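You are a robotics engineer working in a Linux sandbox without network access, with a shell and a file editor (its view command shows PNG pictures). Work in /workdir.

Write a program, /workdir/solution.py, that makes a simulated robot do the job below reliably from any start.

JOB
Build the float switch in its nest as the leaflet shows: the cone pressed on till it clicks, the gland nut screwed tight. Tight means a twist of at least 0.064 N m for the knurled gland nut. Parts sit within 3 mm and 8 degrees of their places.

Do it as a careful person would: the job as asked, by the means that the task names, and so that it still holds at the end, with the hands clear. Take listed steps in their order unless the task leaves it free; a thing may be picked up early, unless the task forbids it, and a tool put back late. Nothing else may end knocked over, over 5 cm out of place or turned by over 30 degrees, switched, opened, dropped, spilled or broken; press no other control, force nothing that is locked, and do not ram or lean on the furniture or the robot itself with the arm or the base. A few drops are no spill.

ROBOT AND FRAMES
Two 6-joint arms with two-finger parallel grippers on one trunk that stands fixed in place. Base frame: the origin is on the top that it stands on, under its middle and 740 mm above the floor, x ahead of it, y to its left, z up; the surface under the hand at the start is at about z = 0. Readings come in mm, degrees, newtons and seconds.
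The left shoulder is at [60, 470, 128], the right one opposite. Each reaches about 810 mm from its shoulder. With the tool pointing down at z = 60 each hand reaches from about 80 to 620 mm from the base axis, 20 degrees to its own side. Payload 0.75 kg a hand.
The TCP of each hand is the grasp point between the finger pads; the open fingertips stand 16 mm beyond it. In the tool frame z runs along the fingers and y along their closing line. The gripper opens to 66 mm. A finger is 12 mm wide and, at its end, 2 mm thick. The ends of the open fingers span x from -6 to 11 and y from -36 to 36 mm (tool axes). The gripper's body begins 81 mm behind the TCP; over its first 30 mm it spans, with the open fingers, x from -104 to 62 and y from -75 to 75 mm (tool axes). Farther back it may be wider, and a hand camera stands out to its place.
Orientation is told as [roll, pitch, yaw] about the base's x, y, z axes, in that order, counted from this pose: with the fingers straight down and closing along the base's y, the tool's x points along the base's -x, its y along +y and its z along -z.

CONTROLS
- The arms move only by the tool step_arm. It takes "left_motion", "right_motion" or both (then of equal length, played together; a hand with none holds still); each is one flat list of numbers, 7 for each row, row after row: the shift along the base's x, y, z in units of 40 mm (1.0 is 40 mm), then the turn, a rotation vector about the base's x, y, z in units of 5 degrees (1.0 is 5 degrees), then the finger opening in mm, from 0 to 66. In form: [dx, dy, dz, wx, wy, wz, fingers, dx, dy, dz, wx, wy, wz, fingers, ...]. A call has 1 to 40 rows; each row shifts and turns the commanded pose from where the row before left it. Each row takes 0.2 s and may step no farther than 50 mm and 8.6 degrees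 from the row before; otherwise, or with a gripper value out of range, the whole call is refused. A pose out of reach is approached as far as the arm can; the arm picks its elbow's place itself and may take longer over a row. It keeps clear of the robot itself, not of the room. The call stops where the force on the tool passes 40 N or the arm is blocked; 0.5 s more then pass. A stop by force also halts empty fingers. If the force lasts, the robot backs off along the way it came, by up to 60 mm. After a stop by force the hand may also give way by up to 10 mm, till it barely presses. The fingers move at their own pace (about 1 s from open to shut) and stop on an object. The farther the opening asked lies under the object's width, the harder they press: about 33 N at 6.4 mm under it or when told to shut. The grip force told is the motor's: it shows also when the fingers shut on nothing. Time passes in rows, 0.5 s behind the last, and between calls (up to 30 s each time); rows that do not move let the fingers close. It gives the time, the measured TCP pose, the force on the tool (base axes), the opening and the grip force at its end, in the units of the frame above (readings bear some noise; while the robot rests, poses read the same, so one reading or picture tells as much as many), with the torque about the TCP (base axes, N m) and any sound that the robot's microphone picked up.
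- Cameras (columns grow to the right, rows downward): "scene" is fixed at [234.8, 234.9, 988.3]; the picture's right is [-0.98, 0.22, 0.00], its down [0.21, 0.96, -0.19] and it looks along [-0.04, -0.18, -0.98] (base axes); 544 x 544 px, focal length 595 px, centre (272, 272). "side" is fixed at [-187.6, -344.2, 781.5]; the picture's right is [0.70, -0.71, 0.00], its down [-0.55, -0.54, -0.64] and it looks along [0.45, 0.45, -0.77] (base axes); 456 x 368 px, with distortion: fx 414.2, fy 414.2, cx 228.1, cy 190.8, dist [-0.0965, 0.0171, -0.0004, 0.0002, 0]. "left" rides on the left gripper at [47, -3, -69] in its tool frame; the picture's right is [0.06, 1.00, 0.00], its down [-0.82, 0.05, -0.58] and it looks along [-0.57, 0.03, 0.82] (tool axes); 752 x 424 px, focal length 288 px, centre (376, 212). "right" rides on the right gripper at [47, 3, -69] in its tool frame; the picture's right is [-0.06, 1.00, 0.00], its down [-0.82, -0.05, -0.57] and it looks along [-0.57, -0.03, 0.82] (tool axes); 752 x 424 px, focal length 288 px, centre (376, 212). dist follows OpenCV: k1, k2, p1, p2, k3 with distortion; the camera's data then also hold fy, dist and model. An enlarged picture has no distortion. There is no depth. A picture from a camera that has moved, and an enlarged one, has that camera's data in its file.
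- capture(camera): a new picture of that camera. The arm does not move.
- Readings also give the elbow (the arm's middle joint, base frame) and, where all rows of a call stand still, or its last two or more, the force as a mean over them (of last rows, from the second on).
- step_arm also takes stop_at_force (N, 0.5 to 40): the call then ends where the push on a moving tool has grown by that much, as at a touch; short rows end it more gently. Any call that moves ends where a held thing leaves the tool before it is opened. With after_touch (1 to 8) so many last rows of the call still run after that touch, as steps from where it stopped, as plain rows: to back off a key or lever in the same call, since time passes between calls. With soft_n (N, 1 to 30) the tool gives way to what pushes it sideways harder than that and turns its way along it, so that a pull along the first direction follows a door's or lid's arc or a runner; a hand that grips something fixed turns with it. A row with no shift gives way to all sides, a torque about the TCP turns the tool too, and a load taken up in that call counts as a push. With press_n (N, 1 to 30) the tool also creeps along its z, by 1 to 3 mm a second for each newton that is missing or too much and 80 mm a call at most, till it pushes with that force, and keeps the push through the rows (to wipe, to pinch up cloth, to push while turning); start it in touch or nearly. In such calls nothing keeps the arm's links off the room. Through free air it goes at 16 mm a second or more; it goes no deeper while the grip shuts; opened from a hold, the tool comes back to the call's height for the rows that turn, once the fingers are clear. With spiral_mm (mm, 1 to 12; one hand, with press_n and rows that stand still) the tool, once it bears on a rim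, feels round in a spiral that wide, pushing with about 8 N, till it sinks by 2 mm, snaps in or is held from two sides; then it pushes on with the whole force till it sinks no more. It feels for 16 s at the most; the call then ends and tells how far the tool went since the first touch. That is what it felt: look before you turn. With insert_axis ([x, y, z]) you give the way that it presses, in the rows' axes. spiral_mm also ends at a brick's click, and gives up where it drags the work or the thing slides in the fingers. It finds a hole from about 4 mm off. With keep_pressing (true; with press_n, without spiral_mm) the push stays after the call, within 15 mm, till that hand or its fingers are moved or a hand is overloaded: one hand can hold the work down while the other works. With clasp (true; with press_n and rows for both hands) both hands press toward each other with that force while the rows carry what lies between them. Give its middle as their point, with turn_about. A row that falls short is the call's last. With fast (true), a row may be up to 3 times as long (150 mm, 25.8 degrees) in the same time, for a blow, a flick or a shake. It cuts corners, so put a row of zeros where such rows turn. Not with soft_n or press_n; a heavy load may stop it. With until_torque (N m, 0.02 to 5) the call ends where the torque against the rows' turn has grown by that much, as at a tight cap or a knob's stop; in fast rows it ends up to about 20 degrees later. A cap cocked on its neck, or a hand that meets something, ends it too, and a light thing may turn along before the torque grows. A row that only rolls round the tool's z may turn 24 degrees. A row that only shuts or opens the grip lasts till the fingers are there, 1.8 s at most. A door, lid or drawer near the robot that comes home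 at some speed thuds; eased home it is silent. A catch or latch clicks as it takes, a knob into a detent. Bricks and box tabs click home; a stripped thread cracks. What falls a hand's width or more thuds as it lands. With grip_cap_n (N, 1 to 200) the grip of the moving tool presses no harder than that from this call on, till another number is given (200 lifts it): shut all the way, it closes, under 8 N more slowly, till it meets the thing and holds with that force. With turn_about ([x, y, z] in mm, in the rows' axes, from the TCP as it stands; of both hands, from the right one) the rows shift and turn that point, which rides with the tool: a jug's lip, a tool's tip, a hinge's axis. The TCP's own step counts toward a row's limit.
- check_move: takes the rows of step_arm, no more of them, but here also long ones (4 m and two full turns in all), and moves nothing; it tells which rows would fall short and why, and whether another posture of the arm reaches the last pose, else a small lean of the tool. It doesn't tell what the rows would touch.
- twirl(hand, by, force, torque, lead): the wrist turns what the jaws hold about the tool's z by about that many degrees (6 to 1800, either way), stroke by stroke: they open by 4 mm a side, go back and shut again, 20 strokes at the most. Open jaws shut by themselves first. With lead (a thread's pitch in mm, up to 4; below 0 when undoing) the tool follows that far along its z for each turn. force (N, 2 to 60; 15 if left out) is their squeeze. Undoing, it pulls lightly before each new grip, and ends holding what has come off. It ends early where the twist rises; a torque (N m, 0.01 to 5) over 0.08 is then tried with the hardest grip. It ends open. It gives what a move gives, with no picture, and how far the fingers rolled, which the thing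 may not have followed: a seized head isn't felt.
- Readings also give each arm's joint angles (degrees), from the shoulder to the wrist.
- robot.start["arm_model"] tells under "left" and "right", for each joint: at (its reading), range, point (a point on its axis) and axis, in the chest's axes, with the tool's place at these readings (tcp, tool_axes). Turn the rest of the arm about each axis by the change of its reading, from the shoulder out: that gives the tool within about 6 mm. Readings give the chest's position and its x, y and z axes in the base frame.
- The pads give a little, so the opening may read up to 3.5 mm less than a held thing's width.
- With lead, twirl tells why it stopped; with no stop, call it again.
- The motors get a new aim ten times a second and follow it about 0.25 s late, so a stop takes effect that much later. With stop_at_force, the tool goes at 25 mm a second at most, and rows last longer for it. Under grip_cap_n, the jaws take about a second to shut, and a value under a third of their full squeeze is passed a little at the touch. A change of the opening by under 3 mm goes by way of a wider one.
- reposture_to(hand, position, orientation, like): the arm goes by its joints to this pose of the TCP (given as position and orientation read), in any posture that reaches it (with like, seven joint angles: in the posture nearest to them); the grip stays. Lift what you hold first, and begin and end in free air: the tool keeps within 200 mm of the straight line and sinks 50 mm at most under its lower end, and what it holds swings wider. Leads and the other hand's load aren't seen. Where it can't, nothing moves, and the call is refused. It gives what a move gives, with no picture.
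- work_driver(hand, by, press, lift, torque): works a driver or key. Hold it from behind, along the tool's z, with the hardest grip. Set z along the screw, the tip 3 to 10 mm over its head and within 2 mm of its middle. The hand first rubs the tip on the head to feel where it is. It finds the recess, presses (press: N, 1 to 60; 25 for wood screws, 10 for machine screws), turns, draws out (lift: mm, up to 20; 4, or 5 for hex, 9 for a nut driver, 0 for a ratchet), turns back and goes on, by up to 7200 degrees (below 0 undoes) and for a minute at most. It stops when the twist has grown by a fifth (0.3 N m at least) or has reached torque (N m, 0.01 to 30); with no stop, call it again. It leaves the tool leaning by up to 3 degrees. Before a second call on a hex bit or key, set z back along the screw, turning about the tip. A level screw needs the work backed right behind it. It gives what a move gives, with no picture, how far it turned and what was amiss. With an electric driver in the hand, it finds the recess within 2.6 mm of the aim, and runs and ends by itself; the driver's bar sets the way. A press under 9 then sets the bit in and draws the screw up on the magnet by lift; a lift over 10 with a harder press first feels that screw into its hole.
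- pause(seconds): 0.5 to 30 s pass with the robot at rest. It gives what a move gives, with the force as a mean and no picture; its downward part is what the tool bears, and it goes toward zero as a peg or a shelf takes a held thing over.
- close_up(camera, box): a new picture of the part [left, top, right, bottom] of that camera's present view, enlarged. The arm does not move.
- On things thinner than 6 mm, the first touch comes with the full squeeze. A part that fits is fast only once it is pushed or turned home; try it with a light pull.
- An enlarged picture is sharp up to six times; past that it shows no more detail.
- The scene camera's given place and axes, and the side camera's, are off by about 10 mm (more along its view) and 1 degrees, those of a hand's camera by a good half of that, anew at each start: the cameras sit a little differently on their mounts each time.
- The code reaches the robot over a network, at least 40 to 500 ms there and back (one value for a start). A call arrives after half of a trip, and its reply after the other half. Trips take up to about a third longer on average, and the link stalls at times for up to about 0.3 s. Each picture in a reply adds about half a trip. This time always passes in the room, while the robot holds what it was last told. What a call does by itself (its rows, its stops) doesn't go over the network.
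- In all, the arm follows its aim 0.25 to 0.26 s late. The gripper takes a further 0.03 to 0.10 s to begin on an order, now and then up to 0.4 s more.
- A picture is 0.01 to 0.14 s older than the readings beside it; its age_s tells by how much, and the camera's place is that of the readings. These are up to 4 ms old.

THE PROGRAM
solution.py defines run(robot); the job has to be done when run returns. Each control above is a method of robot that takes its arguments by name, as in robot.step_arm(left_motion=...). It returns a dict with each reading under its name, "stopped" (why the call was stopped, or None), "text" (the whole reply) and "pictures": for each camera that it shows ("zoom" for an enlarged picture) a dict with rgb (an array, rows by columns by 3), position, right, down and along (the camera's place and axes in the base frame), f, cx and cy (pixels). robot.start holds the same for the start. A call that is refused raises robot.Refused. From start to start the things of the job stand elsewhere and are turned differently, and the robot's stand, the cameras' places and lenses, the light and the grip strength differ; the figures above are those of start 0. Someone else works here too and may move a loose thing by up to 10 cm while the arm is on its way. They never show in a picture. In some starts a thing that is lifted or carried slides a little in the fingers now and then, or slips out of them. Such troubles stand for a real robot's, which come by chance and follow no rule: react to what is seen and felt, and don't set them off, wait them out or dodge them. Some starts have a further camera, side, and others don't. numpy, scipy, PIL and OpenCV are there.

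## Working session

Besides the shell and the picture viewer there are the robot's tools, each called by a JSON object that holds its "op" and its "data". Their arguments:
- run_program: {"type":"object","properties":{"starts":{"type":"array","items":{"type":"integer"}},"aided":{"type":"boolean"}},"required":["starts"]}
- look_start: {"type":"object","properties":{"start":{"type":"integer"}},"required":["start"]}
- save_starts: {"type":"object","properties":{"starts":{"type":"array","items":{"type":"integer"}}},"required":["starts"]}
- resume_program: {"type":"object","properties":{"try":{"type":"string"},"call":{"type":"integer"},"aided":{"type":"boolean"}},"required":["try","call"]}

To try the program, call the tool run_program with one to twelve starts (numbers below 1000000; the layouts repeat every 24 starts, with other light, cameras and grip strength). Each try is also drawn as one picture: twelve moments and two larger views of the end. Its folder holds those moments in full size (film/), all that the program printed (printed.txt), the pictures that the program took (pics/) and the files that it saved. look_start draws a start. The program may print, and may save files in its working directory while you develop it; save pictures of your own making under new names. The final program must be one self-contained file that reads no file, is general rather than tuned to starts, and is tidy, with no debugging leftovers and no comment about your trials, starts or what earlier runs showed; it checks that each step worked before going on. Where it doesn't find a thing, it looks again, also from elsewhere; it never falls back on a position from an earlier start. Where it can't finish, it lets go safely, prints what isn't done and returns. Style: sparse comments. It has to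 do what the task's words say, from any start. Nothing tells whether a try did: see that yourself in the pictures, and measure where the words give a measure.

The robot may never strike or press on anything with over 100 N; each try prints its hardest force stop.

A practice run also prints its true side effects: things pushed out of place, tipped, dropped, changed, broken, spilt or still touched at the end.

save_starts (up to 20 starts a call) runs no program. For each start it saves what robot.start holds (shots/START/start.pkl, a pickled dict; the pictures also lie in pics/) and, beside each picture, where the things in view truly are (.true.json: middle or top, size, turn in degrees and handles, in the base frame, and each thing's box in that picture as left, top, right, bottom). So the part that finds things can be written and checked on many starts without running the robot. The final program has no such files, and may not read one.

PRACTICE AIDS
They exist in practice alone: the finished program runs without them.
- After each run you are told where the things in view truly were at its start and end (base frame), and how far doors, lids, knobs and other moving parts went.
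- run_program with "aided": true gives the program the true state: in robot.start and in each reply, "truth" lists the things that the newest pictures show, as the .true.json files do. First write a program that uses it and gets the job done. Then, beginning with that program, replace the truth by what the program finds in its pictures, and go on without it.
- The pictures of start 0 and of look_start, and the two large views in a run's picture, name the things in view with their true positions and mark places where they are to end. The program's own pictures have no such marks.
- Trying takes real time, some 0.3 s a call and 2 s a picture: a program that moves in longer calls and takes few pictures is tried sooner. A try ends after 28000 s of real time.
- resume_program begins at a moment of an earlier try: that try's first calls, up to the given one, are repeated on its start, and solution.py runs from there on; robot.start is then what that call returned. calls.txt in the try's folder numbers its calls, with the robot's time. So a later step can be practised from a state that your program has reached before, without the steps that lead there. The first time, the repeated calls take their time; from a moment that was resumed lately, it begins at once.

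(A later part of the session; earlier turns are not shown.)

```bash
cd /workdir; cat dev/g_bench.py; cat dev/f_calibrate.py
```

```text
# ---------------------------------------------------------------- the bench: looking at it and moving over it

def cube(middle, half):
    return middle + half * np.array([(x, y, z) for x in (-1, 1) for y in (-1, 1) for z in (-1, 1)], float)


def roughly(pose):
    """A sighting that tells where on the mat a thing is and its heading, but nothing of height or tilt."""
    return Fit(upright(pose.p * [1, 1, 0], pose.yaw), information=np.diag([0.3, 0.3, 0, 0, 0, 300]))


def shows_bore(view, pose):
    """Tells whether the gland nut stands with its dark bore upward."""
    ring = np.array([(3.5 * math.cos(a), 3.5 * math.sin(a), 20) for a in range(7)])
    return np.median(view.sample(view.project(pose.p + ring)[None])[..., 1]) < 18


class Bench:
    PARKINGS = (0, 35, -35, 60)

    def __init__(self, robot):
        self.robot = robot
        self.arms = {side: Arm(robot, side) for side in ("left", "right")}
        self.pictures = robot.start["pictures"]
        self.calibration = Calibration(self.arms.values(), self.pictures)
        self.loose, self.built, self.doubted = {}, {}, []
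        self.fixed = [(0, 0, 50, 45), (0, 0, 45, 60), (0, 0, 35, 100)]
        for arm in self.arms.values():
            x, y, _ = arm.linkage.shoulder
            self.fixed += [(x, y, 108, 25), (x, y, 80, 170), (x - 120, y, 85, 85)]
        self.overview = self.pictures["scene"]
        self.gains = {eye: View(picture).gain for eye, picture in self.pictures.items()}
        self.backdrops = {side: [self.pictures[side]["rgb"]] for side in self.arms}
        self.leaflet = None

    # -- what stands where

    def place(self, name):
        if name in self.built:
            return self.calibration.place("nest") @ self.built[name]
        return self.calibration.place(self.loose.get(name, name))

    def missing(self, name):
        return kind(name) not in map(kind, {*self.loose, *self.built, *(a.held for a in self.arms.values() if a.held)})

    def forget(self, name):
        """Gives up a loose thing's place. The search passes that spot over, till nothing else is left."""
        if name in self.loose:
            self.doubted.append((name, self.place(name).p))
            del self.loose[name]

    def posts(self, without=()):
        posts = []
        for name in {*self.loose, *self.built} - {*without}:
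            x, y, z = self.place(name).p
            sizes = [(74, 10), (37, 20)] if name == "nest" else [SIZES[name]]
            posts += [(x, y, radius, z + height) for radius, height in sizes]
        return posts

    def hand_balls(self, arm, gap=None, load=None):
        balls = hand_balls(arm.opening if gap is None else gap)
        name, hold = load or (arm.held, arm.hold)
        if name:
            part = PARTS[name]
            size = min(part.radius, part.height / 2 + 2, 15)
            ring = [(part.radius - size) * np.array([math.cos(a), math.sin(a)]) for a in np.arange(8) * math.pi / 4]
            centres = hold([(*xy, z) for xy in ring for z in (size - 2, part.height / 2)])
            balls = np.vstack([balls, np.column_stack([centres, np.full(len(centres), size)])])
        return balls

    def arm_balls(self, arm):
        return arm.linkage.balls(arm.stance[None], self.hand_balls(arm))[0][0]

    def other(self, arm):
        return self.arms["left" if arm.side == "right" else "right"]

    def room(self, arm, gap=None, load=None, without=(), alone=False):
        other = np.zeros((0, 4)) if alone else self.arm_balls(self.other(arm))
        return Room(arm.linkage, self.hand_balls(arm, gap, load), self.fixed, self.posts(without), self.leaflet, other)

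    # -- moving

    def travel(self, arm, goal, without=(), comfort=50):
        room = self.room(arm, without=without)
        start, end = arm.stance, arm.linkage.stance(goal)
        corners, clear = room.route(start, end, comfort)
        if clear < min(4, room.clearance([start, end]).min() - 3):
            raise Failed(f"there is no clear way for the {arm.side} arm")
        if not arm.glide(arm.path(corners, goal)):
            raise Failed(f"the {arm.side} arm was stopped on its way")

    def park(self, arm, inward=0):
        """Folds an arm up beside the bench, out of the cameras' and the other arm's way."""
        bearing = -math.copysign(DEG, arm.linkage.shoulder[1]) * inward
        stances = np.array([(bearing + b * DEG, radius, z, roll * DEG, 0) for b in (0, -15, 15, -30, 30)
                            for radius, z in ((250, 280), (250, 340)) for roll in (0, -90, 90)])
        merit = np.minimum(self.room(arm, alone=True).clearance(stances), 70) - 0.5 * np.arange(len(stances))
        goal = arm.linkage.pose(stances[np.argmax(merit)])
        if norm(goal.p - arm.pose.p) > 30:
            self.travel(arm, goal, comfort=70)

    # -- looking

    def view_of(self, eye, picture):
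        view = View(picture, self.calibration.camera(eye), self.gains[eye])
        self.gains[eye] = view.gain
        return view

    def view(self, eye, around=None):
        """A new picture; enlarged round some points, if they are given."""
        if around is not None:
            whole = self.view_of(eye, self.pictures[eye])
            uv = np.clip(whole.project(around), 0, whole.size)
            share = max(*np.ptp(uv, axis=0) / whole.size, 0.2 if eye == "scene" else 0.36)
        if around is None or share > 0.85:
            reply = self.robot.capture(camera=eye)
            picture = self.pictures[eye] = reply["pictures"][eye]
        else:
            half = whole.size * share / 2
            middle = np.clip((uv.min(0) + uv.max(0)) / 2, half, whole.size - half)
            reply = self.robot.close_up(camera=eye, box=[int(v) for v in (*middle - half, *middle + half)])
            picture = reply["pictures"]["zoom"]
        if eye in self.arms:
            self.arms[eye].read_pose(View.told_camera(picture) @ self.calibration.told[eye].inv())
        return self.view_of(eye, picture)

    def hiders(self, eye, name, near):
        """The known things that may stand between a camera and the named thing."""
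        things = [(SHAPES[n], self.place(n)) for n in {*self.loose, *self.built, "mast"} - {name, "rest"}
                  if norm(self.place(n).p - near) < 130]
        if eye in self.arms:
            arm = self.arms[eye]
            things.append((fingers(arm.gap), arm.pose))
            if arm.held and arm.held != name:
                things.append((SHAPES[arm.held], arm.pose @ arm.hold))
        return things

    def blind(self, eye, view):
        """Marks where a picture shows the robot, the leaflet or the room beyond the bench."""
        mask = np.ones(view.image.shape[:2], np.uint8)
        mat = cv2.findNonZero(cv2.erode(np.uint8(likeness("mat", view.image) > 0.5), np.ones((5, 5), np.uint8)))
        if mat is not None:
            cv2.fillConvexPoly(mask, cv2.convexHull(mat), 0)
        foot, axis, radius = POLE
        balls = [(*foot + axis * t, radius) for t in range(-60, 600, 12)]
        balls += [(x, y, z, 0.9 * r) for x, y, r, h in self.fixed for z in (h / 4, h * 0.6)]
        balls += [ball for arm in self.arms.values() if arm.side != eye for ball in self.arm_balls(arm) + [0, 0, 0, 12]]
        for *centre, radius in balls:
            if view.camera.inv()(centre)[2] > radius:
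                cv2.circle(mask, [int(v) for v in view.project(centre)], int(radius * view.scale(centre)), 1, -1)
        corners = [self.leaflet(leaflet_face(np.linspace(-214, 214, 12), np.linspace(-8, 310, 12)))]
        corners.append(self.leaflet(LEAFLET.corners))
        outlines = [np.vstack(corners)]
        if eye in self.arms:
            outlines += [self.arms[eye].pose(solid.corners) for solid in fingers(self.arms[eye].gap)]
        for points in outlines:
            points = points[view.camera.inv()(points)[:, 2] > 5]
            if len(points) > 2:
                cv2.fillConvexPoly(mask, cv2.convexHull(view.project(points).astype(np.int32)), 1)
        return mask

    def identify(self, eye, view, name, guess, doubt, least=0.15):
        """Fits a thing near a guess; gives nothing unless it shows clearly."""
        hiders, reach = self.hiders(eye, name, guess.p), min(2.5 * doubt[:2].max() + 6, 70)
        spread = np.r_[2 + doubt[2] / 2, 2 + doubt[2] / 2, doubt[2:] + [0.3, 0.003, 0.003, 0]]
        if name == PROPPED:
            spread[2:5] += 3, 0.12, 0.12
        yaws, fits = [0], []
        if name in ("nest", "carrier", "rest", *FALLS):
            spread[5] = max(spread[5], 0.03) if doubt[5] < 0.2 else 0.15
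            count = 1 if doubt[5] < 0.2 else 16 // (FALLS[name].ways if name in FALLS else 2)
            yaws = (np.arange(count) - count // 2) * math.pi / 8
        for yaw in yaws:
            pose, score = locate(view, SHAPES[name], guess.moved(np.r_[np.zeros(5), yaw]), reach, hiders)
            if score > 0.25:
                found = fit(view, SHAPES[name], pose, spread, hiders, 80)
                fits += [found] * (found.support * score > least and found.count >= 20)
        if name in ("nut", "upturned nut"):
            fits = [found for found in fits if shows_bore(view, found.pose) == (name in FALLS)]
        return max(fits, key=lambda f: f.support, default=None)

    def enter(self, eye, name, camera, found, anew):
        if anew:
            self.loose[name] = name if name == "nest" else (name, len(self.calibration.sightings))
        self.calibration.note(eye, self.loose[name], camera, roughly(found.pose) if name == PROPPED else found)

    def sight(self, eye, name, margin):
        """Looks at a loose thing where it is thought to be, learns from that, and gives its pose as seen."""
        if name in self.built:
            nest = self.sight(eye, "nest", 3)
            return nest and upright(nest.p, nest.yaw) @ self.built[name]
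        guess, doubt = self.place(name), self.calibration.doubt(eye, self.loose[name])
        radius, height = SIZES[name]
        view = self.view(eye, cube(guess.p + UP * height / 2, margin + 2 * doubt[:3] + [radius, radius, height / 2]))
        least = {"nest": 0.25, "nut": 0.11, "ball": 0.11}.get(kind(name), 0.15)
        turned = margin * DEG if name in FALLS else 0
        found = self.identify(eye, view, name, guess, doubt + [margin / 3, margin / 3, 0, 0, 0, turned], least)
        if found:
            moved = name != "nest" and norm((found.pose.p - guess.p)[:2] / doubt[:2]) > 5
            moved |= name in FALLS and abs(wrap(found.pose.yaw - guess.yaw)) > 0.3
            self.enter(eye, name, view.camera, found, moved)
            return self.calibration.camera(eye) @ view.camera.inv() @ found.pose

    def sight_fingers(self, arm):
        """Finds a camera's place by the open fingers. Of all its pictures so far, each pixel's greenest is taken."""
        eye = arm.side
        self.view(eye)
        self.backdrops[eye].append(self.pictures[eye]["rgb"])
        stack = np.array(self.backdrops[eye], np.float32)
        greenest = np.argmax([cv2.blur(rgb @ np.float32([-1, 2, -1]), (3, 3)) for rgb in stack], 0)
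        rgb = np.take_along_axis(stack, greenest[None, :, :, None], 0)[0]
        view = View({**self.pictures[eye], "rgb": rgb}, self.calibration.told[eye], self.gains[eye])
        edge = np.linspace((-2.5, arm.gap / 2 - 2, 15), (-11.3, arm.gap / 2 + 0.4, -9), 12)

        def merit(found):
            beside = view.sample(view.project(found.pose([edge, edge * [1, -1, 1]])))
            return found.support * (1 - 0.7 * likeness("black", beside).mean(1).max())

        guesses = [Pose((x, y, z)) for x in (-8, 0, 8) for y in (-8, 0, 8) for z in (-12, -4, 4, 12)]
        found = max((fit(view, fingers(arm.gap), guess, [3, 3, 3, 0.012, 0.012, 0.012], tries=30) for guess in guesses),
                    key=merit)
        if merit(found) > 0.5:
            self.calibration.note(eye, "fingers", view.camera, found)
        return merit(found) > 0.5

    def sight_mast(self):
        doubt = self.calibration.doubt("scene", "mast")
        view = self.view("scene", cube(UP * 20, 70 + 1.5 * doubt[0]))
        top = [([Lathe("black", [(0, 46), (44, 46), (36, 100), (0, 100)])], Pose())]
        guesses = [Pose((x, y, 0)) for x in np.arange(-2, 3) * doubt[0] for y in np.arange(-2, 3) * doubt[1]]
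        found = max((fit(view, SHAPES["mast"], guess, [8, 8, 3, 0.01, 0.01, 0.01], [(s, guess) for s, _ in top])
                     for guess in guesses), key=lambda f: f.support)
        if found.support > 0.35:
            self.calibration.note("scene", "mast", view.camera, found)

    def sight_leaflet(self):
        self.leaflet, score = find_leaflet(self.view_of("scene", self.overview))
        if score < 0.3:
            self.leaflet = Pose((0, 0, -1000))

    def sight_nest_floor(self, eye):
        """The ball shows bright on the nest's dark floor, if it lies there."""
        nest = self.place("nest")
        view = self.view(eye, cube(nest.p + UP * 15, 40))
        grid = np.stack(np.meshgrid(*[np.arange(-48, 49) / 2] * 2, [21.5]), -1)[:, :, 0]
        light = view.sample(view.project(nest(grid)))[..., 1]
        radius = np.hypot(grid[..., 0], grid[..., 1])
        bright = ramp(light / np.median(light[radius < 24]), 1.3, 1.8) * (radius < 24)
        disc = (radius[33:-33, 33:-33] < 7.5).astype(float)
        score = cv2.filter2D(bright.astype(float), -1, disc / disc.sum()) * (radius < 16)
        if score.max() > 0.3:
            self.built["ball"] = Pose(grid[score > 0.93 * score.max()].mean(0) * [1, 1, 0] + UP * 8)

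    def examine(self, eye, name, spot):
        """Tells, by an enlarged picture, what stands at a spot: its name, the camera and the fit."""
        close = self.view(eye, cube(spot + UP * BLOBS[name][1], 1.2 * BLOBS[name][3] + 20))
        doubt = np.array([3, 3, 3, 0.01, 0.01, 1.0]) * ([1] * 6 if eye == "scene" else [2.5, 2.5, 2, 3, 3, 1])
        fits = [(self.identify(eye, close, n, Pose(spot), doubt), n) for n in (name, *LOOKALIKES.get(name, ()))]
        if not any(found and (found.support > 0.62 or name == "nut") for found, _ in fits):
            fits += [(self.identify(eye, close, n, Pose(spot), doubt + [6, 0, 0, 0, 0, 0], 0.3), n)
                     for n in FALLS if kind(n) == name and n != FALLEN_NUT]
        found, seen = max(fits, key=lambda f: f[0].support - 0.14 * (f[1] == PROPPED) if f[0] else 0)
        if found and not any(n == seen and norm((p - found.pose.p)[:2]) < 15 for n, p in self.doubted):
            return seen, close.camera, found

    def search(self, eye):
        """Looks for the missing things in one wide picture, and takes for each the spot that bears it out best."""
        view = self.view(eye)
        if eye == "scene":
            self.overview = self.pictures[eye]
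        blind = self.blind(eye, view)
        for name in BLOBS:
            if name == "ball" and self.missing(name) and "nest" in self.loose and not self.built:
                self.sight_nest_floor(eye)
            if not self.missing(name):
                continue
            taken = np.array(self.posts()).reshape(-1, 4) * [1, 1, 0.7, 1]
            view.camera = self.calibration.camera(eye)
            finds, looks = [], 0
            for spot, _ in blobs(view, *BLOBS[name], blind):
                if (np.hypot(*(taken[:, :2] - spot[:2]).T) < taken[:, 2]).any():
                    continue
                finds += filter(None, [self.examine(eye, name, spot)])
                taken, looks = np.vstack([taken, [*spot[:2], 12, 0]]), looks + 1
                if looks == 4 or any(kind(seen) == name and found.support > 0.45 for seen, _, found in finds):
                    break
            for seen, camera, found in sorted(finds, key=lambda find: -find[2].support):
                if self.missing(seen):
                    self.enter(eye, seen, camera, found, True)

    def lookouts(self):
        """Names cameras to search with: the one above, with the arms out of its way, then the hands' over the bench."""
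        for inward in self.PARKINGS:
            for arm in sorted(self.arms.values(), key=lambda a: self.room(a).clearance(a.stance)[0]):
                self.park(arm, inward)
            yield "scene"
        for arm in self.arms.values():
            self.park(self.other(arm))
            for bearing, radius in ((25, 330), (55, 250), (55, 420), (85, 400), (85, 250), (115, 380)):
                bearing = -math.copysign(bearing * DEG, arm.linkage.shoulder[1])
                stances = np.array([(bearing, radius, z, roll * DEG, 0) for z in (230, 300) for roll in (0, -60, 60)])
                clear = self.room(arm).clearance(stances)
                if clear.max() > 40:
                    self.travel(arm, arm.linkage.pose(stances[np.argmax(clear > 40)]), comfort=70)
                    yield arm.side

    def survey(self, names):
        for eye in self.lookouts():
            self.search(eye)
            if not any(map(self.missing, names)):
                return
        if self.doubted:
            self.doubted = []
            self.survey(names)

    def free_spots(self, radius):
        """Places where the mat lies bare, those near the nest first."""
        view = self.view_of("scene", self.overview)
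        spots = np.stack(np.meshgrid(np.arange(-100, 450, 25), np.arange(-400, 401, 25), [0.0]), -1).reshape(-1, 3)
        uv = view.project(spots[:, None] + radius * np.array([(x, y, 0) for x in (-1, 0, 1) for y in (-1, 0, 1)]))
        bare = ((likeness("mat", view.sample(uv)) > 0.5) & view.within(uv)).all(1)
        apart = post_distance(np.column_stack([spots, spots[:, 2]]), self.posts() + self.fixed) > radius + 10
        return sorted(spots[bare & apart], key=lambda spot: norm(spot - self.place("nest").p))
# ---------------------------------------------------------------- self-calibration

class Calibration:
    """Fits the cameras' places, the joints' zero offsets and the things' places to all sightings so far."""
    FLOOR = {"scene": (0.7, 0.7, 3, 0.01, 0.01, 0.005), "hand": (0.6, 0.6, 0.8, 0.005, 0.005, 0.005),
             "fingers": (0.2, 0.2, 0.4, 0.004, 0.004, 0.004)}

    def __init__(self, arms, pictures):
        self.arms = {arm.side: arm for arm in arms}
        self.told = {"scene": View.told_camera(pictures["scene"])}
        self.values, self.spreads, self.slots, self.sightings = np.zeros(0), np.zeros(0), {}, []
        self.add("scene", np.zeros(6), [10, 10, 15] + [1.0 * DEG] * 3)
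        for arm in arms:
            self.told[arm.side] = arm.told.inv() @ View.told_camera(pictures[arm.side])
            self.add(arm.side, np.zeros(6), [5] * 3 + [0.6 * DEG] * 3)
            self.add((arm.side, "joints"), np.zeros(6), [2.0 * DEG] * 6)

    def add(self, key, values, spreads):
        self.slots[key] = slice(len(self.values), len(self.values) + len(values))
        self.values, self.spreads = np.r_[self.values, values], np.r_[self.spreads, spreads]
        self.covariance = np.diag(self.spreads ** 2)

    def mount(self, eye):
        return self.told[eye].moved(self.values[self.slots[eye]])

    def camera(self, eye):
        return self.mount(eye) if eye == "scene" else self.arms[eye].pose @ self.mount(eye)

    def place(self, key):
        if key not in self.slots:
            return Pose()
        x, y, yaw = self.values[self.slots[key]]
        return upright((x, y, 0), yaw)

    def linearise(self, eye, q, key, relative):
        """A sighting's misfit, and how that changes with the values."""
        J = np.zeros((6, len(self.values)))
        tool = Pose()
        if q is not None:
            tool, axes, places = self.arms[eye].linkage.chain(q + self.values[self.slots[eye, "joints"]])
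        camera = tool @ self.mount(eye)
        seen = camera @ relative
        J[:, self.slots[eye]] = np.block([[tool.R, np.cross(tool.R.T, seen.p - camera.p).T],
                                          [np.zeros((3, 3)), tool.R]])
        if q is not None:
            J[:, self.slots[eye, "joints"]] = np.hstack([np.cross(axes, seen.p - places), axes]).T
        place = self.place(key)
        if key in self.slots:
            J[[0, 1, 5], self.slots[key]] = -np.eye(3)
        if key not in ("nest", "fingers"):
            place, J[5] = upright(place.p, seen.yaw), 0
        return place.to(seen), J

    def doubt(self, eye, key):
        """How far from its place (3 shifts, 3 turns) a thing may show in a camera."""
        q = None if eye == "scene" else self.arms[eye].q
        _, J = self.linearise(eye, q, key, self.camera(eye).inv() @ self.place(key))
        return np.sqrt(np.diag(J @ self.covariance @ J.T) + np.square(self.FLOOR["hand"]))

    def note(self, eye, key, camera, found):
        """Adds a sighting. That of the fingers is made in the tool's frame, and takes the place of an older one."""
        sort = "scene" if eye == "scene" else "fingers" if key == "fingers" else "hand"
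        self.sightings = [s for s in self.sightings if not (s[0] == eye and s[2] == key == "fingers")]
        if key not in self.slots and key not in ("fingers", "mast"):
            self.add(key, [*found.pose.p[:2], found.pose.yaw], [np.inf] * 3)
        noise = np.linalg.inv(found.information + np.diag([1e-4] * 3 + [1.0] * 3))
        noise += np.diag(np.square(self.FLOOR[sort]))
        q = self.arms[eye].q if sort == "hand" else None
        self.sightings.append((eye, q, key, camera.inv() @ found.pose, np.linalg.inv(noise)))
        for step in range(5):
            H, pull = np.diag(self.spreads ** -2.0 + 1e-9), -self.values / self.spreads ** 2
            for k, (*sighting, weight) in enumerate(self.sightings):
                misfit, J = self.linearise(*sighting)
                if step or k + 1 < len(self.sightings):
                    weight = weight / (1 + misfit @ weight @ misfit / 20)
                H += J.T @ weight @ J
                pull -= J.T @ weight @ misfit
            self.covariance = np.linalg.inv(H)
            self.values = self.values + self.covariance @ pull
        for side, arm in self.arms.items():
            arm.offsets = self.values[self.slots[side, "joints"]]
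```

```bash
cd /workdir; sed -n 1,330p dev/h_job.py
```

```text
# ---------------------------------------------------------------- the job

YAWS = np.arange(36) * 10 * DEG
LEANS = np.array([0, 12, -12, 24, -24, 34, -34]) * DEG
SLANTS = ((0, -50), (180, 38), *product((0, 180), (0, 24, -24)))  # yaw and lean of the grips on a fallen part
RIM = 58  # the height of the cup's rim, inside which the fingers can't open
PITCH = 1.5
FREE_TURN, FULL_TURN = 2135 * DEG, 2165 * DEG  # the fingers' turn till the nut bears, and till it is hard down
CREEP = 17 * DEG  # the float may turn along in its nest by this much meanwhile
SNUG, TIGHT = 0.075, 0.11  # N m


def clearly(name):
    """The share of a part's edges that a picture bears out when the fit is right."""
    return 0.63 if name in ("carrier", "cone") else 0.48


def grip_pose(name, place, yaw, lean):
    tips = max(PARTS[name].tips, RIM + 2.5 - place.p[2] if name == "carrier" and place.p[2] > 50 else 0)
    tips += 4 * abs(math.sin(lean))
    return pointing_down(place.p + UP * tips, yaw, lean) @ Pose((0 if name == "nut" else -1.5, 0, -16))


class Job:
    def __init__(self, robot):
        self.bench = Bench(robot)
        self.practised, self.tried, self.done = set(), [], []
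        self.arm = self.bench.arms["left"]
        self.carried, self.clicked, self.turned = None, False, 0.0
        self.steps = [("finding the parts", self.begin), ("clearing the nest", self.clear_nest),
                      *((f"fitting the {PARTS[name].title}", partial(self.add, name)) for name in ORDER),
                      ("tightening the gland nut", self.tighten)]

    # -- getting to know the bench

    def begin(self):
        bench = self.bench
        bench.sight_mast()
        bench.sight_leaflet()
        bench.survey(["nest", *ORDER])
        if bench.missing("nest"):
            raise Failed("the nest isn't to be seen")
        for arm in sorted(bench.arms.values(), key=lambda a: norm(a.linkage.shoulder - bench.place("nest").p)):
            self.practise(arm, "nest")

    def take(self, arm):
        """Gives the bench to one arm."""
        self.bench.park(self.bench.other(arm))
        self.arm = arm

    def practise(self, arm, name):
        """Looks at a thing from three sides, which shows the errors of this arm's joints and camera."""
        bench, taken, seen, mounted = self.bench, [], 0, False
        for far in (140, 105, 105, 170, 130, 200):
            poses = [pointing_down(bench.place(name).p + UP * 10, yaw, lean) @ Pose((0.3 * far - 28, 0, -far))
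                     for yaw in YAWS for lean in LEANS]
            stances = np.array([arm.linkage.stance(pose) for pose in poses])
            clear = bench.room(arm, alone=True).clearance(stances)
            novelty = np.min([abs(wrap(stances[:, 3] - s[3])) + 2 * abs(stances[:, 4] - s[4]) for s in taken] or [0], 0)
            merit = np.minimum(clear, 35 if seen else 60) + 12 * np.minimum(novelty, 2) - 20 * abs(stances[:, 4])
            merit[clear < (15 if seen else 25)] = -np.inf
            k = np.argmax(merit)
            if np.isinf(merit[k]):
                continue
            self.take(arm)
            bench.travel(arm, poses[k], comfort=50 if seen else 70)
            taken.append(stances[k])
            mounted |= bench.sight_fingers(arm)
            seen += bool(bench.sight(arm.side, name, 3))
            if mounted and seen >= 3:
                self.practised.add(arm.side)
                bench.sight_leaflet()
                return
        if name != "nest":
            bench.forget(name)
            raise Failed(f"the {arm.side} hand's camera doesn't make out the {name}")

    # -- choosing a grip

    def clearances(self, arm, name, poses, rises, without):
        """The least clearance of each pose on its way straight up."""
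        room = self.bench.room(arm, PARTS[name].opening, (None, None), without, alone=True)
        stances = np.array([arm.linkage.stance(pose) for pose in poses])
        return np.min([room.clearance(stances + [0, 0, rise, 0, 0]) for rise in rises], 0)

    def pick_clearances(self, arm, name, place, lean):
        poses = [grip_pose(name, place, yaw, lean) for yaw in YAWS]
        if name not in self.bench.built:
            return self.clearances(arm, name, poses, (0, 12, 25, 50), [name])
        off_centre = place.p - self.bench.place("nest").p
        beside = np.array([36 - 5 * abs(off_centre[:2] @ pose.R[:2, 1]) for pose in poses])
        return np.minimum(self.clearances(arm, name, poses, (0, 12, 25, 50), ["nest", *self.bench.built]), beside)

    def seat(self, name):
        return self.bench.place("nest") @ upright(UP * PARTS[name].seat, CREEP)

    def hover(self, name):
        """How far over its seat a part clears what is built."""
        return max([20] + [PARTS[n].seat + PARTS[n].height for n in self.done]) + 20 - PARTS[name].seat

    def fit_clearances(self, arm, name, poses):
        rise = self.hover(name)
        return self.clearances(arm, name, poses, (0, rise / 2, rise), ["nest", *self.bench.built])

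    def sweep(self, arm):
        """The widest run of rolls, first and last, in which a hand can turn the nut."""
        rolls = np.arange(155, -156, -10) * DEG
        bearing = arm.linkage.stance(self.seat("nut"))[0]
        poses = [grip_pose("nut", self.seat("nut"), bearing + roll, 0) for roll in rolls]
        runs, count = ndimage.label(self.fit_clearances(arm, "nut", poses) > 12)
        rolls = max([rolls[:1]] + [rolls[runs == k + 1] for k in range(count)], key=len)
        return rolls[0], rolls[-1]

    def choose(self, name, place, to_fit=True):
        """The grip (arm, yaw, lean) that leaves most room at the part and at the nest, and that room."""
        options = []
        for arm in self.bench.arms.values():
            stretch = max(arm.linkage.stance(self.seat(name))[1] - 460, 0) / 15 * to_fit
            for lean in LEANS[:1 if to_fit and name in ("cone", "nut") else None]:
                room = pick = self.pick_clearances(arm, name, place, lean)
                if to_fit and pick.max() > -50:
                    there = self.fit_clearances(arm, name, [grip_pose(name, self.seat(name), y, lean) for y in YAWS])
                    steps = round((self.seat(name).yaw - place.yaw) / (10 * DEG))
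                    turned = np.maximum(np.roll(there, -steps), np.roll(there, 18 - steps))
                    room = np.minimum(pick, turned if name == "carrier" else there.max())
                merit = np.minimum(room, 30) + 0.05 * pick - 30 * abs(lean) + 2 * (arm is self.arm) - stretch
                merit = merit - 60 * abs(np.cos(YAWS) * place.R[1, 2] - np.sin(YAWS) * place.R[0, 2])
                for tried in self.tried:
                    if tried[0] is arm:
                        merit = merit - 12 * np.exp(-(wrap(YAWS - tried[1]) / 0.6) ** 2)
                k = np.argmax(merit)
                options.append((merit[k], room[k], (arm, YAWS[k], lean)))
        _, room, grip = max(options, key=lambda option: option[0])
        return grip, room

    def choose_slanted(self, name, place):
        """The grip (arm, pose on the part) for a fallen part, and its merit, which is over 30 if it's a slanted one."""
        part, fall, options = PARTS[name], FALLS[name], []
        slants = SLANTS if fall.release < fall.tilt else SLANTS[2:]
        for arm in self.bench.arms.values():
            room = self.bench.room(arm, part.opening, (None, None), [name], alone=True)
            for (yaw, lean), k in product(slants, range(fall.ways)):
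                slanted = abs(lean) > 30
                grip = pointing_down(UP * part.tips, (yaw + 360 * k / fall.ways) * DEG, lean * DEG)
                grip = grip @ Pose((-2.5, 0, -10 if slanted else -13))
                stance = arm.linkage.stance(place @ grip)
                clear = room.clearance(stance + np.outer((0, 20, 50), (0, 0, 1, 0, 0))).min()
                merit = min(clear, 30) + 6 - 2 * abs(stance[3]) + (35 * (clear > 4) if slanted else -abs(lean) / 8)
                options.append(((arm, grip), merit if clear > -4 else -np.inf))
        return max(options, key=lambda option: option[1])

    # -- picking up and setting down

    def pick(self, name, to_fit=True):
        """Picks a part up. Tells whether the grip will also do at the nest."""
        bench, part = self.bench, PARTS[name]
        while True:
            if bench.missing(name):
                bench.survey([name])
            if bench.missing(name):
                raise Failed(f"the {part.title} isn't to be seen")
            for fall in FALLS:
                if fall in bench.loose and kind(fall) == name:
                    self.stand_up(fall)
                    raise Failed(f"the {part.title} had fallen over")
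            planned = bench.place(name)
            (arm, yaw, lean), room = self.choose(name, planned, to_fit)
            if to_fit and room < 6:
                return self.pick(name, False)
            if room < 0:
                bench.forget(name)
                raise Failed(f"no hand gets at the {part.title}")
            if arm.side in self.practised:
                break
            self.practise(arm, name)
        self.take(arm)
        self.tried.append((arm, yaw))
        arm.opening = part.opening
        over = part.height - part.tips
        bench.travel(arm, grip_pose(name, planned, yaw, lean).shifted(UP * max(over + 28, 62 - part.tips)))
        place = self.look_at(arm, name, 20)
        if norm((place.p - planned.p)[:2]) > 20:
            raise Failed(f"the {part.title} has been moved")
        arm.settle(grip_pose(name, place, yaw, lean).shifted(UP * (over + 7)), 2.0, slop=3)
        place = self.look_at(arm, name, 4)
        goal, axis = grip_pose(name, place, yaw, lean), UP
        if name not in bench.built:
            flat = place = upright(place.p, place.yaw)
            if len(self.tried) > 1 and part.height > 40:
                place = self.sight_lean(arm, name, flat)
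                goal, axis = place @ flat.inv() @ goal, place.R[:, 2]
        arm.settle(goal.shifted(axis * (over + 4)), 1.2, slop=6)
        arm.straight(goal.shifted(axis), 6)
        arm.settle(goal, 0.9)
        self.grasp(arm, name, place, 25)
        return to_fit

    def sight_lean(self, arm, name, flat):
        """Gives the pose of a tall part that has come to lean on something, or else the flat one."""
        part = PARTS[name]
        view = self.bench.view(arm.side, cube(flat.p + UP * part.height / 2, part.radius + 15))
        found = refit(view, SHAPES[name], flat, [2, 2, 1, 0.01, 0.01, 0.01], [5, 5, 4, 0.1, 0.1, 0.01],
                      self.bench.hiders(arm.side, name, flat.p), 0.6)
        return found.pose if found.support > 0.48 and 6 * DEG < tilt_of(found.pose.R) < 25 * DEG else flat

    def grasp(self, arm, name, place, rise):
        part = PARTS[name]
        arm.set_fingers(0)
        if not part.width - 5 < arm.gap < part.width + 2:
            if arm.gap < 7:
                self.bench.built.pop(name, None)
            raise Failed(f"the fingers don't close on the {part.title}")
        hold = arm.pose.inv() @ place
        arm.held, arm.hold = name, hold.shifted([0, -hold(UP * part.tips)[1], 0])
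        for known in (self.bench.loose, self.bench.built):
            known.pop(name, None)
        arm.straight(arm.pose.shifted(UP * rise), 8)
        self.check_hold(arm)

    def look_at(self, arm, name, margin):
        place = self.bench.sight(arm.side, name, margin)
        if not place:
            self.bench.forget(name)
            raise Failed(f"the {name} isn't where it was")
        return place

    def stand_up(self, name):
        """Grips a fallen part at a slant, so that a turn of the hand rights it, or moves it to where that works."""
        bench, part, place = self.bench, PARTS[name], self.bench.place(name)
        (arm, grip), merit = self.choose_slanted(name, place)
        if np.isinf(merit):
            bench.forget(name)
            raise Failed(f"no hand gets at the {name}")
        if arm.side not in self.practised:
            self.practise(arm, name)
        self.take(arm)
        arm.opening, over = part.opening, part.height - part.tips
        bench.travel(arm, (place @ grip).shifted(UP * (over + 30)))
        for margin, rises in ((15, [over + 12]), (4, [over + 6, 0])):
            seen = self.look_at(arm, name, margin)
            if norm((seen.p - place.p)[:2]) > 20 or abs(wrap(seen.yaw - place.yaw)) > 0.5:
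                raise Failed(f"the {name} lies otherwise than it seemed")
            place = upright(seen.p, seen.yaw)
            for rise in rises:
                arm.settle((place @ grip).shifted(UP * rise), 1.2, slop=3 if rise else 2)
        self.grasp(arm, name, place, 45)
        self.set_down(arm)

    def check_hold(self, arm):
        if arm.gap < 7:
            name, arm.held = arm.held, None
            raise Failed(f"the {PARTS[name].title} has slipped out of the fingers")

    def feel_hold(self, arm, view=None):
        """Measures how the part lies in the fingers."""
        name, part = arm.held, PARTS[arm.held]
        self.check_hold(arm)
        if name in ("ball", FALLEN_NUT, "upturned nut"):
            return
        view = view or self.bench.view(arm.side, (arm.pose @ arm.hold)(cube(UP * part.height / 2, part.radius + 15)))
        tool, seen = arm.pose, view.camera
        hiders = [(solids, tool.inv() @ pose) for solids, pose in self.bench.hiders(arm.side, name, tool.p)]
        view.camera = tool.inv() @ seen
        wide = [5, 1, 5, 0.015, 0.04 if name == "nut" else 0.12, 0.06 if arm.gap > part.width - 5 else 0.3]
        found = refit(view, SHAPES[name], arm.hold, [1.5, 0.7, 1.5, 0.008, 0.012, 0.02], wide, hiders,
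                      0 if name == "nut" else clearly(name) - 0.08)
        view.camera = seen
        if found.support > 0.3:
            arm.hold = found.pose

    def let_go(self, arm):
        part = PARTS[arm.held]
        arm.set_fingers(part.width + 4.5)
        if arm.gap < arm.opening - 1:  # they press on something from inside, and would take it along
            arm.set_fingers(min(arm.gap - 0.8, arm.opening - 3.1))
        arm.held = None
        arm.straight(arm.pose.shifted(UP * (part.height - part.tips + 20)), 6)

    def righting(self, arm):
        """How the held part is turned as it is set down, so that it ends upright. Nothing, if this grip won't do."""
        (x, y, z), fall = arm.hold.inv().R[:, 2], FALLS.get(arm.held)
        if not fall or fall.release == fall.tilt:
            return Pose()
        if z > -math.cos(31 * DEG):
            heading = math.atan2(y, x)
            alike = upright((0, 0, 0), wrap(heading, 2 * math.pi / fall.ways) - heading)
            return tilted(arm.held, fall.release) @ tilted(arm.held, fall.tilt).inv() @ alike

    def set_down(self, arm):
        """Puts the held part on the mat, where it can be picked up for the nest or be stood up."""
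        bench, name, options = self.bench, arm.held, []
        self.feel_hold(arm)
        righting = self.righting(arm)
        right = righting or Pose()
        lying = name if not righting else FALLEN_NUT if name == "upturned nut" else None
        for spot in bench.free_spots(PARTS[name].radius + 15):
            poses = [upright(spot, yaw) @ right @ arm.hold.inv() for yaw in YAWS]
            clear = np.minimum(self.clearances(arm, name, poses, (0, 25, 50), []), 40)
            if lying:
                for k in np.flatnonzero(clear > 5):
                    clear[k] = min(clear[k], self.choose_slanted(lying, upright(spot, YAWS[k]))[1] - 35)
            if clear.max() > 5:
                rolls = np.array([arm.linkage.stance(pose)[3] for pose in poses])
                place = upright(spot, YAWS[np.argmax(clear - abs(rolls - arm.stance[3]))])
                room = clear.max() if lying else min(clear.max(), self.choose(kind(name), place)[1])
                options.append((room, place))
                if room > 25 - len(options) / 3:
                    break
        if not options:
            raise Failed(f"there is no room to set the {PARTS[name].title} down")
        place = max(options, key=lambda option: option[0])[1]
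        bench.travel(arm, place.shifted(UP * 25) @ right @ arm.hold.inv())
        self.feel_hold(arm)
        arm.settle(place.shifted(UP * 5) @ right @ arm.hold.inv(), 3.0, slop=4)
        arm.straight(place.shifted(-UP * 1.5) @ right @ arm.hold.inv(), 2)
        self.check_hold(arm)
        felt = roughly(upright((arm.pose @ arm.hold @ right.inv()).p, place.yaw))
        name = lying or name
        if name not in FALLS or lying == FALLEN_NUT:
            bench.enter(arm.side, name, bench.calibration.camera(arm.side), felt, True)
        self.let_go(arm)
        if name in bench.loose:
            self.look_at(arm, name, 12)

    # -- fitting

    def landmark(self, arm, view, name, target):
        """Gives a part's seat as this arm sees it, going by the nearest thing under it that shows well."""
        bench = self.bench
        shift = target.p - self.seat(name).p
```

```bash
cd /workdir; sed -n 330,660p dev/h_job.py
```

```text
        shift = target.p - self.seat(name).p
        for mark in (n for n in dict.fromkeys([PARTS[name].onto, "cup", "nest"]) if n == "nest" or n in self.done):
            place = bench.place(mark)
            found = fit(view, SHAPES[mark], place.shifted(shift), [2.5, 2.5, 0.9, 0.005, 0.005, 0.01],
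                        bench.hiders(arm.side, mark, place.p), 80)
            if found.support > 0.35 and found.count > 60:
                level = min(PARTS[name].mouth - place.p[2], 20 if mark == "nest" else PARTS[mark].height)
                x, y, _ = found.pose(UP * level)
                return Pose((x, y, PARTS[name].seat + 0.85 * (found.pose.p - place.p)[2]), target.R)

    def take_aim(self, arm, target):
        """Looks at the held part and at what it goes into."""
        name, part = arm.held, PARTS[arm.held]
        foot = (arm.pose @ arm.hold).p
        around = np.vstack([cube(foot + UP * part.height / 2, np.array([part.radius + 6] * 2 + [part.height / 2])),
                            cube(target.p * [1, 1, 0] + UP * 15, np.array([50, 50, 8]))])
        view = self.bench.view(arm.side, around)
        self.feel_hold(arm, view)
        target = self.landmark(arm, view, name, target)
        if not target:
            raise Failed(f"the seat of the {part.title} doesn't show")
        return target

    def bring(self, arm):
        """Carries the held part over its seat. Gives the seat's pose."""
        name, seat = arm.held, self.seat(arm.held)
        yaws = seat.yaw + np.array([0, math.pi]) if name == "carrier" else YAWS
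        poses = [upright(seat.p, yaw) @ arm.hold.inv() for yaw in yaws]
        rolls = np.array([arm.linkage.stance(pose)[3] for pose in poses])
        clear = self.fit_clearances(arm, name, poses)
        if clear.max() < 2:
            raise Failed(f"this grip on the {PARTS[name].title} won't do at the nest")
        merit = np.minimum(clear, 45) - 2 * abs(rolls - arm.stance[3]) - 100 * (clear < 2)
        target = upright(seat.p, yaws[np.argmax(merit)])
        self.bench.travel(arm, target.shifted(UP * self.hover(name)) @ arm.hold.inv())
        return self.take_aim(arm, target)

    def line_up(self, arm, target):
        """Holds the part just over the mouth of its seat, upright and centred."""
        name, part = arm.held, PARTS[arm.held]
        above = UP * (part.mouth - part.seat + 3.5)
        if self.hover(name) > above[2] + 15:
            arm.settle(target.shifted(UP * self.hover(name)) @ arm.hold.inv(), 1.5, arm.hold.p, 4)
        for tolerance in (1.0, 0.5, 0.5):
            arm.settle(target.shifted(above) @ arm.hold.inv(), tolerance, arm.hold.p, 2)
            before = target.p - arm.hold.p
            target = self.take_aim(arm, target)
            if norm(target.p - arm.hold.p - before) < 1.5:
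                break
        arm.settle(target.shifted(above) @ arm.hold.inv(), 0.8 if name == "ball" else 0.45, arm.hold.p, 2.5)
        return target

    def insert(self, arm, target):
        """Lowers the part into its seat. Ball, gasket and carrier go the last of the way by their weight."""
        name, part = arm.held, PARTS[arm.held]
        tips = arm.hold.inv()((2.5, 0, 16))[2]
        depth = {"ball": 0, "gasket": 4, "carrier": min(max(part.mouth + tips - RIM - 2, 3.5), 5.5), "nut": 1}
        depth = depth.get(name, part.mouth - part.seat)
        mouth = target.shifted(UP * (part.mouth - part.seat))

        def short():
            return (arm.pose @ arm.hold).p[2] - mouth.p[2] + depth

        arm.lower(mouth.p - UP * {"ball": 0, "gasket": 3}.get(name, 1.5), arm.hold.p)
        if name == "carrier":
            arm.lower(mouth.p - UP * depth, arm.hold.p)
            if short() > 2:
                arm.bear(3)
        elif name == "gasket":
            if short() < 2.8:
                arm.lower(mouth.p - UP * 11.5, arm.hold.p)
        elif name != "ball":
            arm.straight(mouth.shifted(-UP * (depth + 1)) @ arm.hold.inv(), 2.5)
            for force in {"cone": (12, 22), "nut": (4,)}.get(name, (3, 8)):
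                if arm.heard and force > 12 if name == "cone" else short() < 1.0:
                    break
                arm.bear(force)
        if arm.strain.any():
            arm.bear(0)
        self.clicked |= name == "cone" and arm.heard
        self.feel_hold(arm)
        level = tilt_of((arm.pose @ arm.hold).R) < (10 if name == "gasket" else 5) * DEG
        return self.clicked if name == "cone" else short() < 2.8 and level

    def fit_in(self, arm):
        name, part = arm.held, PARTS[arm.held]
        self.carried, arm.heard = name, False
        target = self.bring(arm)
        for _ in range(3):
            target = self.line_up(arm, target)
            if self.insert(arm, target):
                break
            arm.straight(target.shifted(UP * (part.mouth - part.seat + 6)) @ arm.hold.inv(), 4)
            target = self.take_aim(arm, target)
            if tilt_of((arm.pose @ arm.hold).R) > 15 * DEG:
                raise Failed(f"the {part.title} has swivelled in the fingers")
        else:
            raise Failed(f"the {part.title} doesn't go home")
        left_at = arm.pose @ arm.hold
        self.let_go(arm)
        if name == "gasket" and left_at.p[2] > target.p[2] + 7:
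            self.press_gasket(arm, left_at)
        if not self.inspect(arm, name):
            raise Failed(f"the {part.title} doesn't sit in its place")

    def hangs(self, name):
        """Tells whether this is the gasket, caught askew round the cup's neck."""
        built = self.bench.built
        return name == "gasket" and name in built and norm(built[name].p[:2]) < 2 and built[name].p[2] < 56

    def press_gasket(self, arm, place):
        """Pushes the gasket down the neck with the fingertips, one of them on its high side."""
        bench, seat = self.bench, self.seat("gasket")
        poses = [grip_pose("gasket", seat, yaw, 0) for yaw in YAWS]
        lean = unit(place.R[:2, 2] + 1e-6)
        merit = [10 * abs(p.R[:2, 1] @ lean) - abs(arm.linkage.stance(p)[3] - arm.stance[3]) / 2 for p in poses]
        yaw = YAWS[np.argmax(np.minimum(self.fit_clearances(arm, "gasket", poses), 15) + merit)]
        arm.opening = 51.8
        bench.travel(arm, grip_pose("gasket", seat.shifted(UP * 50), yaw, 0))
        for tolerance in (1.0, 0.5):
            seat = self.landmark(arm, bench.view(arm.side, cube(seat.p - UP * 10, 45)), "gasket", seat)
            if not seat:
                raise Failed("the seat of the gasket doesn't show")
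            arm.settle(grip_pose("gasket", seat.shifted(UP * 26), yaw, 0), tolerance, slop=2)
        arm.lower(grip_pose("gasket", seat.shifted(UP * 14.5), yaw, 0).p, (0, 0, 0))
        arm.set_fingers(55.5)  # from here on they pass beside the neck
        arm.lower(grip_pose("gasket", seat.shifted(UP * 8), yaw, 0).p, (0, 0, 0))
        bench.built.pop("gasket", None)
        arm.straight(arm.pose.shifted(UP * 35), 6)

    def overlook(self, arm, name):
        """Takes the hand's camera over a part's seat, and then over it from other sides. Gives the pictures."""
        part, taken = PARTS[name], []
        top = self.bench.place("nest").p + UP * max(part.seat + part.height, part.mouth)
        poses = [pointing_down(top, yaw) @ Pose((-24, 0, -62)) for yaw in YAWS]
        stances = np.array([arm.linkage.stance(pose) for pose in poses])
        rolls = stances[:, 3]
        for _ in range(3):
            clear = self.bench.room(arm).clearance(stances)
            wish = np.min([abs(rolls - roll) for roll in taken], 0) if taken else -abs(rolls - arm.stance[3])
            k = np.argmax(np.where(clear > 20, np.minimum(wish, 1.5), clear - 100))
            taken.append(rolls[k])
            self.bench.travel(arm, poses[k])
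            yield self.bench.view(arm.side, cube(top / [1, 1, 2], np.array([50, 50, top[2] / 2])))

    def sight_in_seat(self, arm, view, name, due):
        """Fits a part that should stand at due on the nest. Gives its pose relative to that."""
        bench, part = self.bench, PARTS[name]
        bench.built[name] = due
        place, seat = bench.place(name), self.landmark(arm, view, name, self.seat(name))
        del bench.built[name]
        if not seat:
            return Fit(Pose())
        place = place.shifted(seat.p - self.seat(name).p)
        if name == "ball":
            ring = np.array([(math.cos(a), math.sin(a), 0) for a in YAWS])
            inner, rim = (np.median(view.sample(view.project(place.p + points)[None])[..., 1])
                          for points in (ring * 3 + UP * 19, ring * 12 + UP * (part.mouth - part.seat)))
            return Fit(Pose(), float(inner > 0.3 * rim))
        found = refit(view, SHAPES[name], place, [1, 1, 1.2, 0.01, 0.01, 0.05], [3, 3, 6, 0.09, 0.09, 0.1],
                      bench.hiders(arm.side, name, place.p), clearly(name))
        return Fit(place.inv() @ found.pose, found.support)

    def inspect(self, arm, name):
        """Tells whether a part sits in its place. One that lies askew there is noted as such."""
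        part = PARTS[name]
        due, middle = upright(UP * (part.seat + (self.nut_rise() if name == "nut" else 0)), CREEP), UP * part.height / 2
        off, tilt = {"cone": (4.5, 8), "nut": (4.5, 15)}.get(name, (2.8, 6))  # these two hardly show them from above
        best, home = Fit(None, 0.38), False
        for view in self.overlook(arm, name):
            found = self.sight_in_seat(arm, view, name, due)
            if found.support > best.support - (0 if home else 0.05):
                best = found
                home = norm(best.pose(middle) - middle) < off and tilt_of(best.pose.R) < tilt * DEG
                home &= name != "cone" or self.clicked
            if home and best.support > clearly(name):
                break
        if home:
            self.bench.built[name] = due @ upright((0, 0, 0), wrap(best.pose.yaw, math.pi))
        elif best.pose and best.pose(middle)[2] > middle[2] - 8 and not (name == "cone" and self.clicked):
            self.bench.built[name] = due @ best.pose
        return home

    # -- the nut

    def nut_rise(self):
        return PITCH * max(FREE_TURN - self.turned, 0) / (2 * math.pi)

    def grip_nut(self, arm, seat, aside=0.0):
        """Grips the nut with the hand rolled back as far as there is room."""
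        first = self.sweep(arm)[0]
        if first - arm.stance[3] > 5 * DEG:
            arm.roll(arm.stance[3] - first)
        goal = grip_pose("nut", seat.shifted(UP * self.nut_rise()), arm.linkage.stance(seat)[0] + first, 0)
        arm.settle(goal @ Pose((0, aside, 0)), 1.0)
        arm.set_fingers(0)
        if abs(arm.gap - PARTS["nut"].width + 1) > 3:
            raise Failed("the gland nut isn't in the fingers")

    def turn_nut(self, arm, angle, pace, torque, push=0.28):
        """Tells whether the torque stopped the turn. The push, a share of the squeeze, holds the float in its nest."""
        before = arm.stance[3]
        arm.bear(push * arm.squeeze)
        free = arm.roll(max(min(angle, before - self.sweep(arm)[1]), 3 * DEG), pace, until_torque=torque)
        self.turned += before - arm.stance[3]
        return not free

    def free_nut(self, arm):
        before = arm.stance[3]
        arm.bear(0)
        self.turned += before - arm.stance[3]
        arm.set_fingers(PARTS["nut"].opening)

    def wind(self, arm, seat, goal, margin, torque, push=0.28):
        stalls = 0
        while self.turned < goal - margin and stalls < 2:
            self.grip_nut(arm, seat)
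            stalls = stalls + 1 if self.turn_nut(arm, goal - self.turned, 21 * DEG, torque, push) else 0
            self.free_nut(arm)

    def pull_tight(self, arm, seat):
        """Turns in small steps till the twist has shown twice. Gripped off centre, the float leans and holds best."""
        stalls = signs = 0
        for _ in range(8):
            self.grip_nut(arm, seat, 5.5)
            lowest = arm.pose.p[2] - 3.5
            for _ in range(8):
                stalled = self.turn_nut(arm, 6.5 * DEG, 3.3 * DEG, TIGHT)
                stalls, signs = stalls + stalled, signs + (stalled or arm.twist > TIGHT + 0.025)
                tight = stalls > 1 or signs > 1 and self.turned > FULL_TURN + 8 * DEG
                if tight or arm.pose.p[2] < lowest:
                    break
            self.free_nut(arm)
            if tight:
                return
        raise Failed("the gland nut doesn't get tight")

    def tighten(self):
        bench = self.bench
        arm = max(bench.arms.values(), key=lambda a: np.subtract(*self.sweep(a)) * (1.6 if a is self.arm else 1))
        self.take(arm)
        arm.opening = PARTS["nut"].opening
        yaw = arm.linkage.stance(self.seat("nut"))[0] + self.sweep(arm)[0]
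        above = grip_pose("nut", self.seat("nut").shifted(UP * (self.nut_rise() + 30)), yaw, 0)
        bench.travel(arm, above)
        seat = self.landmark(arm, bench.view(arm.side, cube(above.p * [1, 1, 0.4], 55)), "nut", self.seat("nut"))
        if not seat:
            raise Failed("the cone doesn't show")
        arm.settle(grip_pose("nut", seat.shifted(UP * (self.nut_rise() + 18)), yaw, 0), 1.2, slop=4)
        self.wind(arm, seat, FREE_TURN, 8 * DEG, SNUG)
        self.pull_tight(arm, seat)
        # The whole float is turned on in its nest till the carrier in it lies square.
        square = FULL_TURN + bench.built["carrier"].yaw
        square += math.pi * math.ceil((self.turned - square - 7 * DEG) / math.pi)
        self.wind(arm, seat, square, 4 * DEG, 2 * TIGHT, 0)
        arm.straight(arm.pose.shifted(UP * 35), 6)
        if self.nut_rise() > 0.7 or not self.inspect(arm, "nut"):
            raise Failed("the gland nut binds before it is down on the cone")

    # -- the steps

    def back_off(self):
        """After a mishap: lifts the hand clear, and sets down what it holds."""
        arm = self.arm
        if arm.held and arm.gap < 7:
            print(f"The {PARTS[arm.held].title} has slipped out of the fingers.")
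            arm.held = None
        if not arm.held:
            arm.set_fingers(max(arm.opening, min(arm.gap + 8, 66)))
        if arm.pose.p[2] < 150:
            arm.straight(arm.pose.shifted(UP * min(160 - arm.pose.p[2], 50)), 6)
        if arm.held:
            self.set_down(arm)

    def attempt(self, step):
        """Does a step, and after a mishap does it again."""
        self.tried = []
        for again in range(7):
            try:
                if again:
                    self.back_off()
                return step()
            except Failed as mishap:
                print(f"Mishap: {mishap}. Trying again.")
        self.back_off()
        step()

    def clear_nest(self):
        if "ball" in self.bench.built:
            self.pick("ball", False)
            self.set_down(self.arm)

    def add(self, name):
        if self.hangs(name):
            self.press_gasket(self.arm, self.bench.place(name))
        if not (self.carried == name and self.bench.missing(name) and self.inspect(self.arm, name)):
            if self.hangs(name):
                raise Failed("the gasket hangs askew on the neck")
            if name == "cone" and self.clicked:
                raise Failed("the cone has clicked, but doesn't show in its place")
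            self.carried = None
            if not self.pick(name):
                self.set_down(self.arm)
                self.pick(name)
            self.fit_in(self.arm)
        self.done.append(name)

    def put_away(self):
        """Lowers what the hand still holds till something bears it, and lets go."""
        arm = self.arm
        if arm.held:
            arm.straight(arm.pose.shifted(-UP * (arm.pose @ arm.hold).p[2]), 4, stop_at_force=12)
            self.let_go(arm)

    def run(self):
        while self.steps:
            try:
                self.attempt(self.steps[0][1])
            except (Failed, self.bench.robot.Refused) as mishap:
                print(f"Giving up: {mishap}. Not done: {', '.join(title for title, _ in self.steps)}.")
                break
            self.steps.pop(0)
        for withdraw in [self.back_off, self.put_away] * bool(self.steps) + [partial(self.bench.park, self.arm)]:
            try:
                withdraw()
            except (Failed, self.bench.robot.Refused) as mishap:
                print(f"While withdrawing: {mishap}.")


def run(robot):
    Job(robot).run()
```

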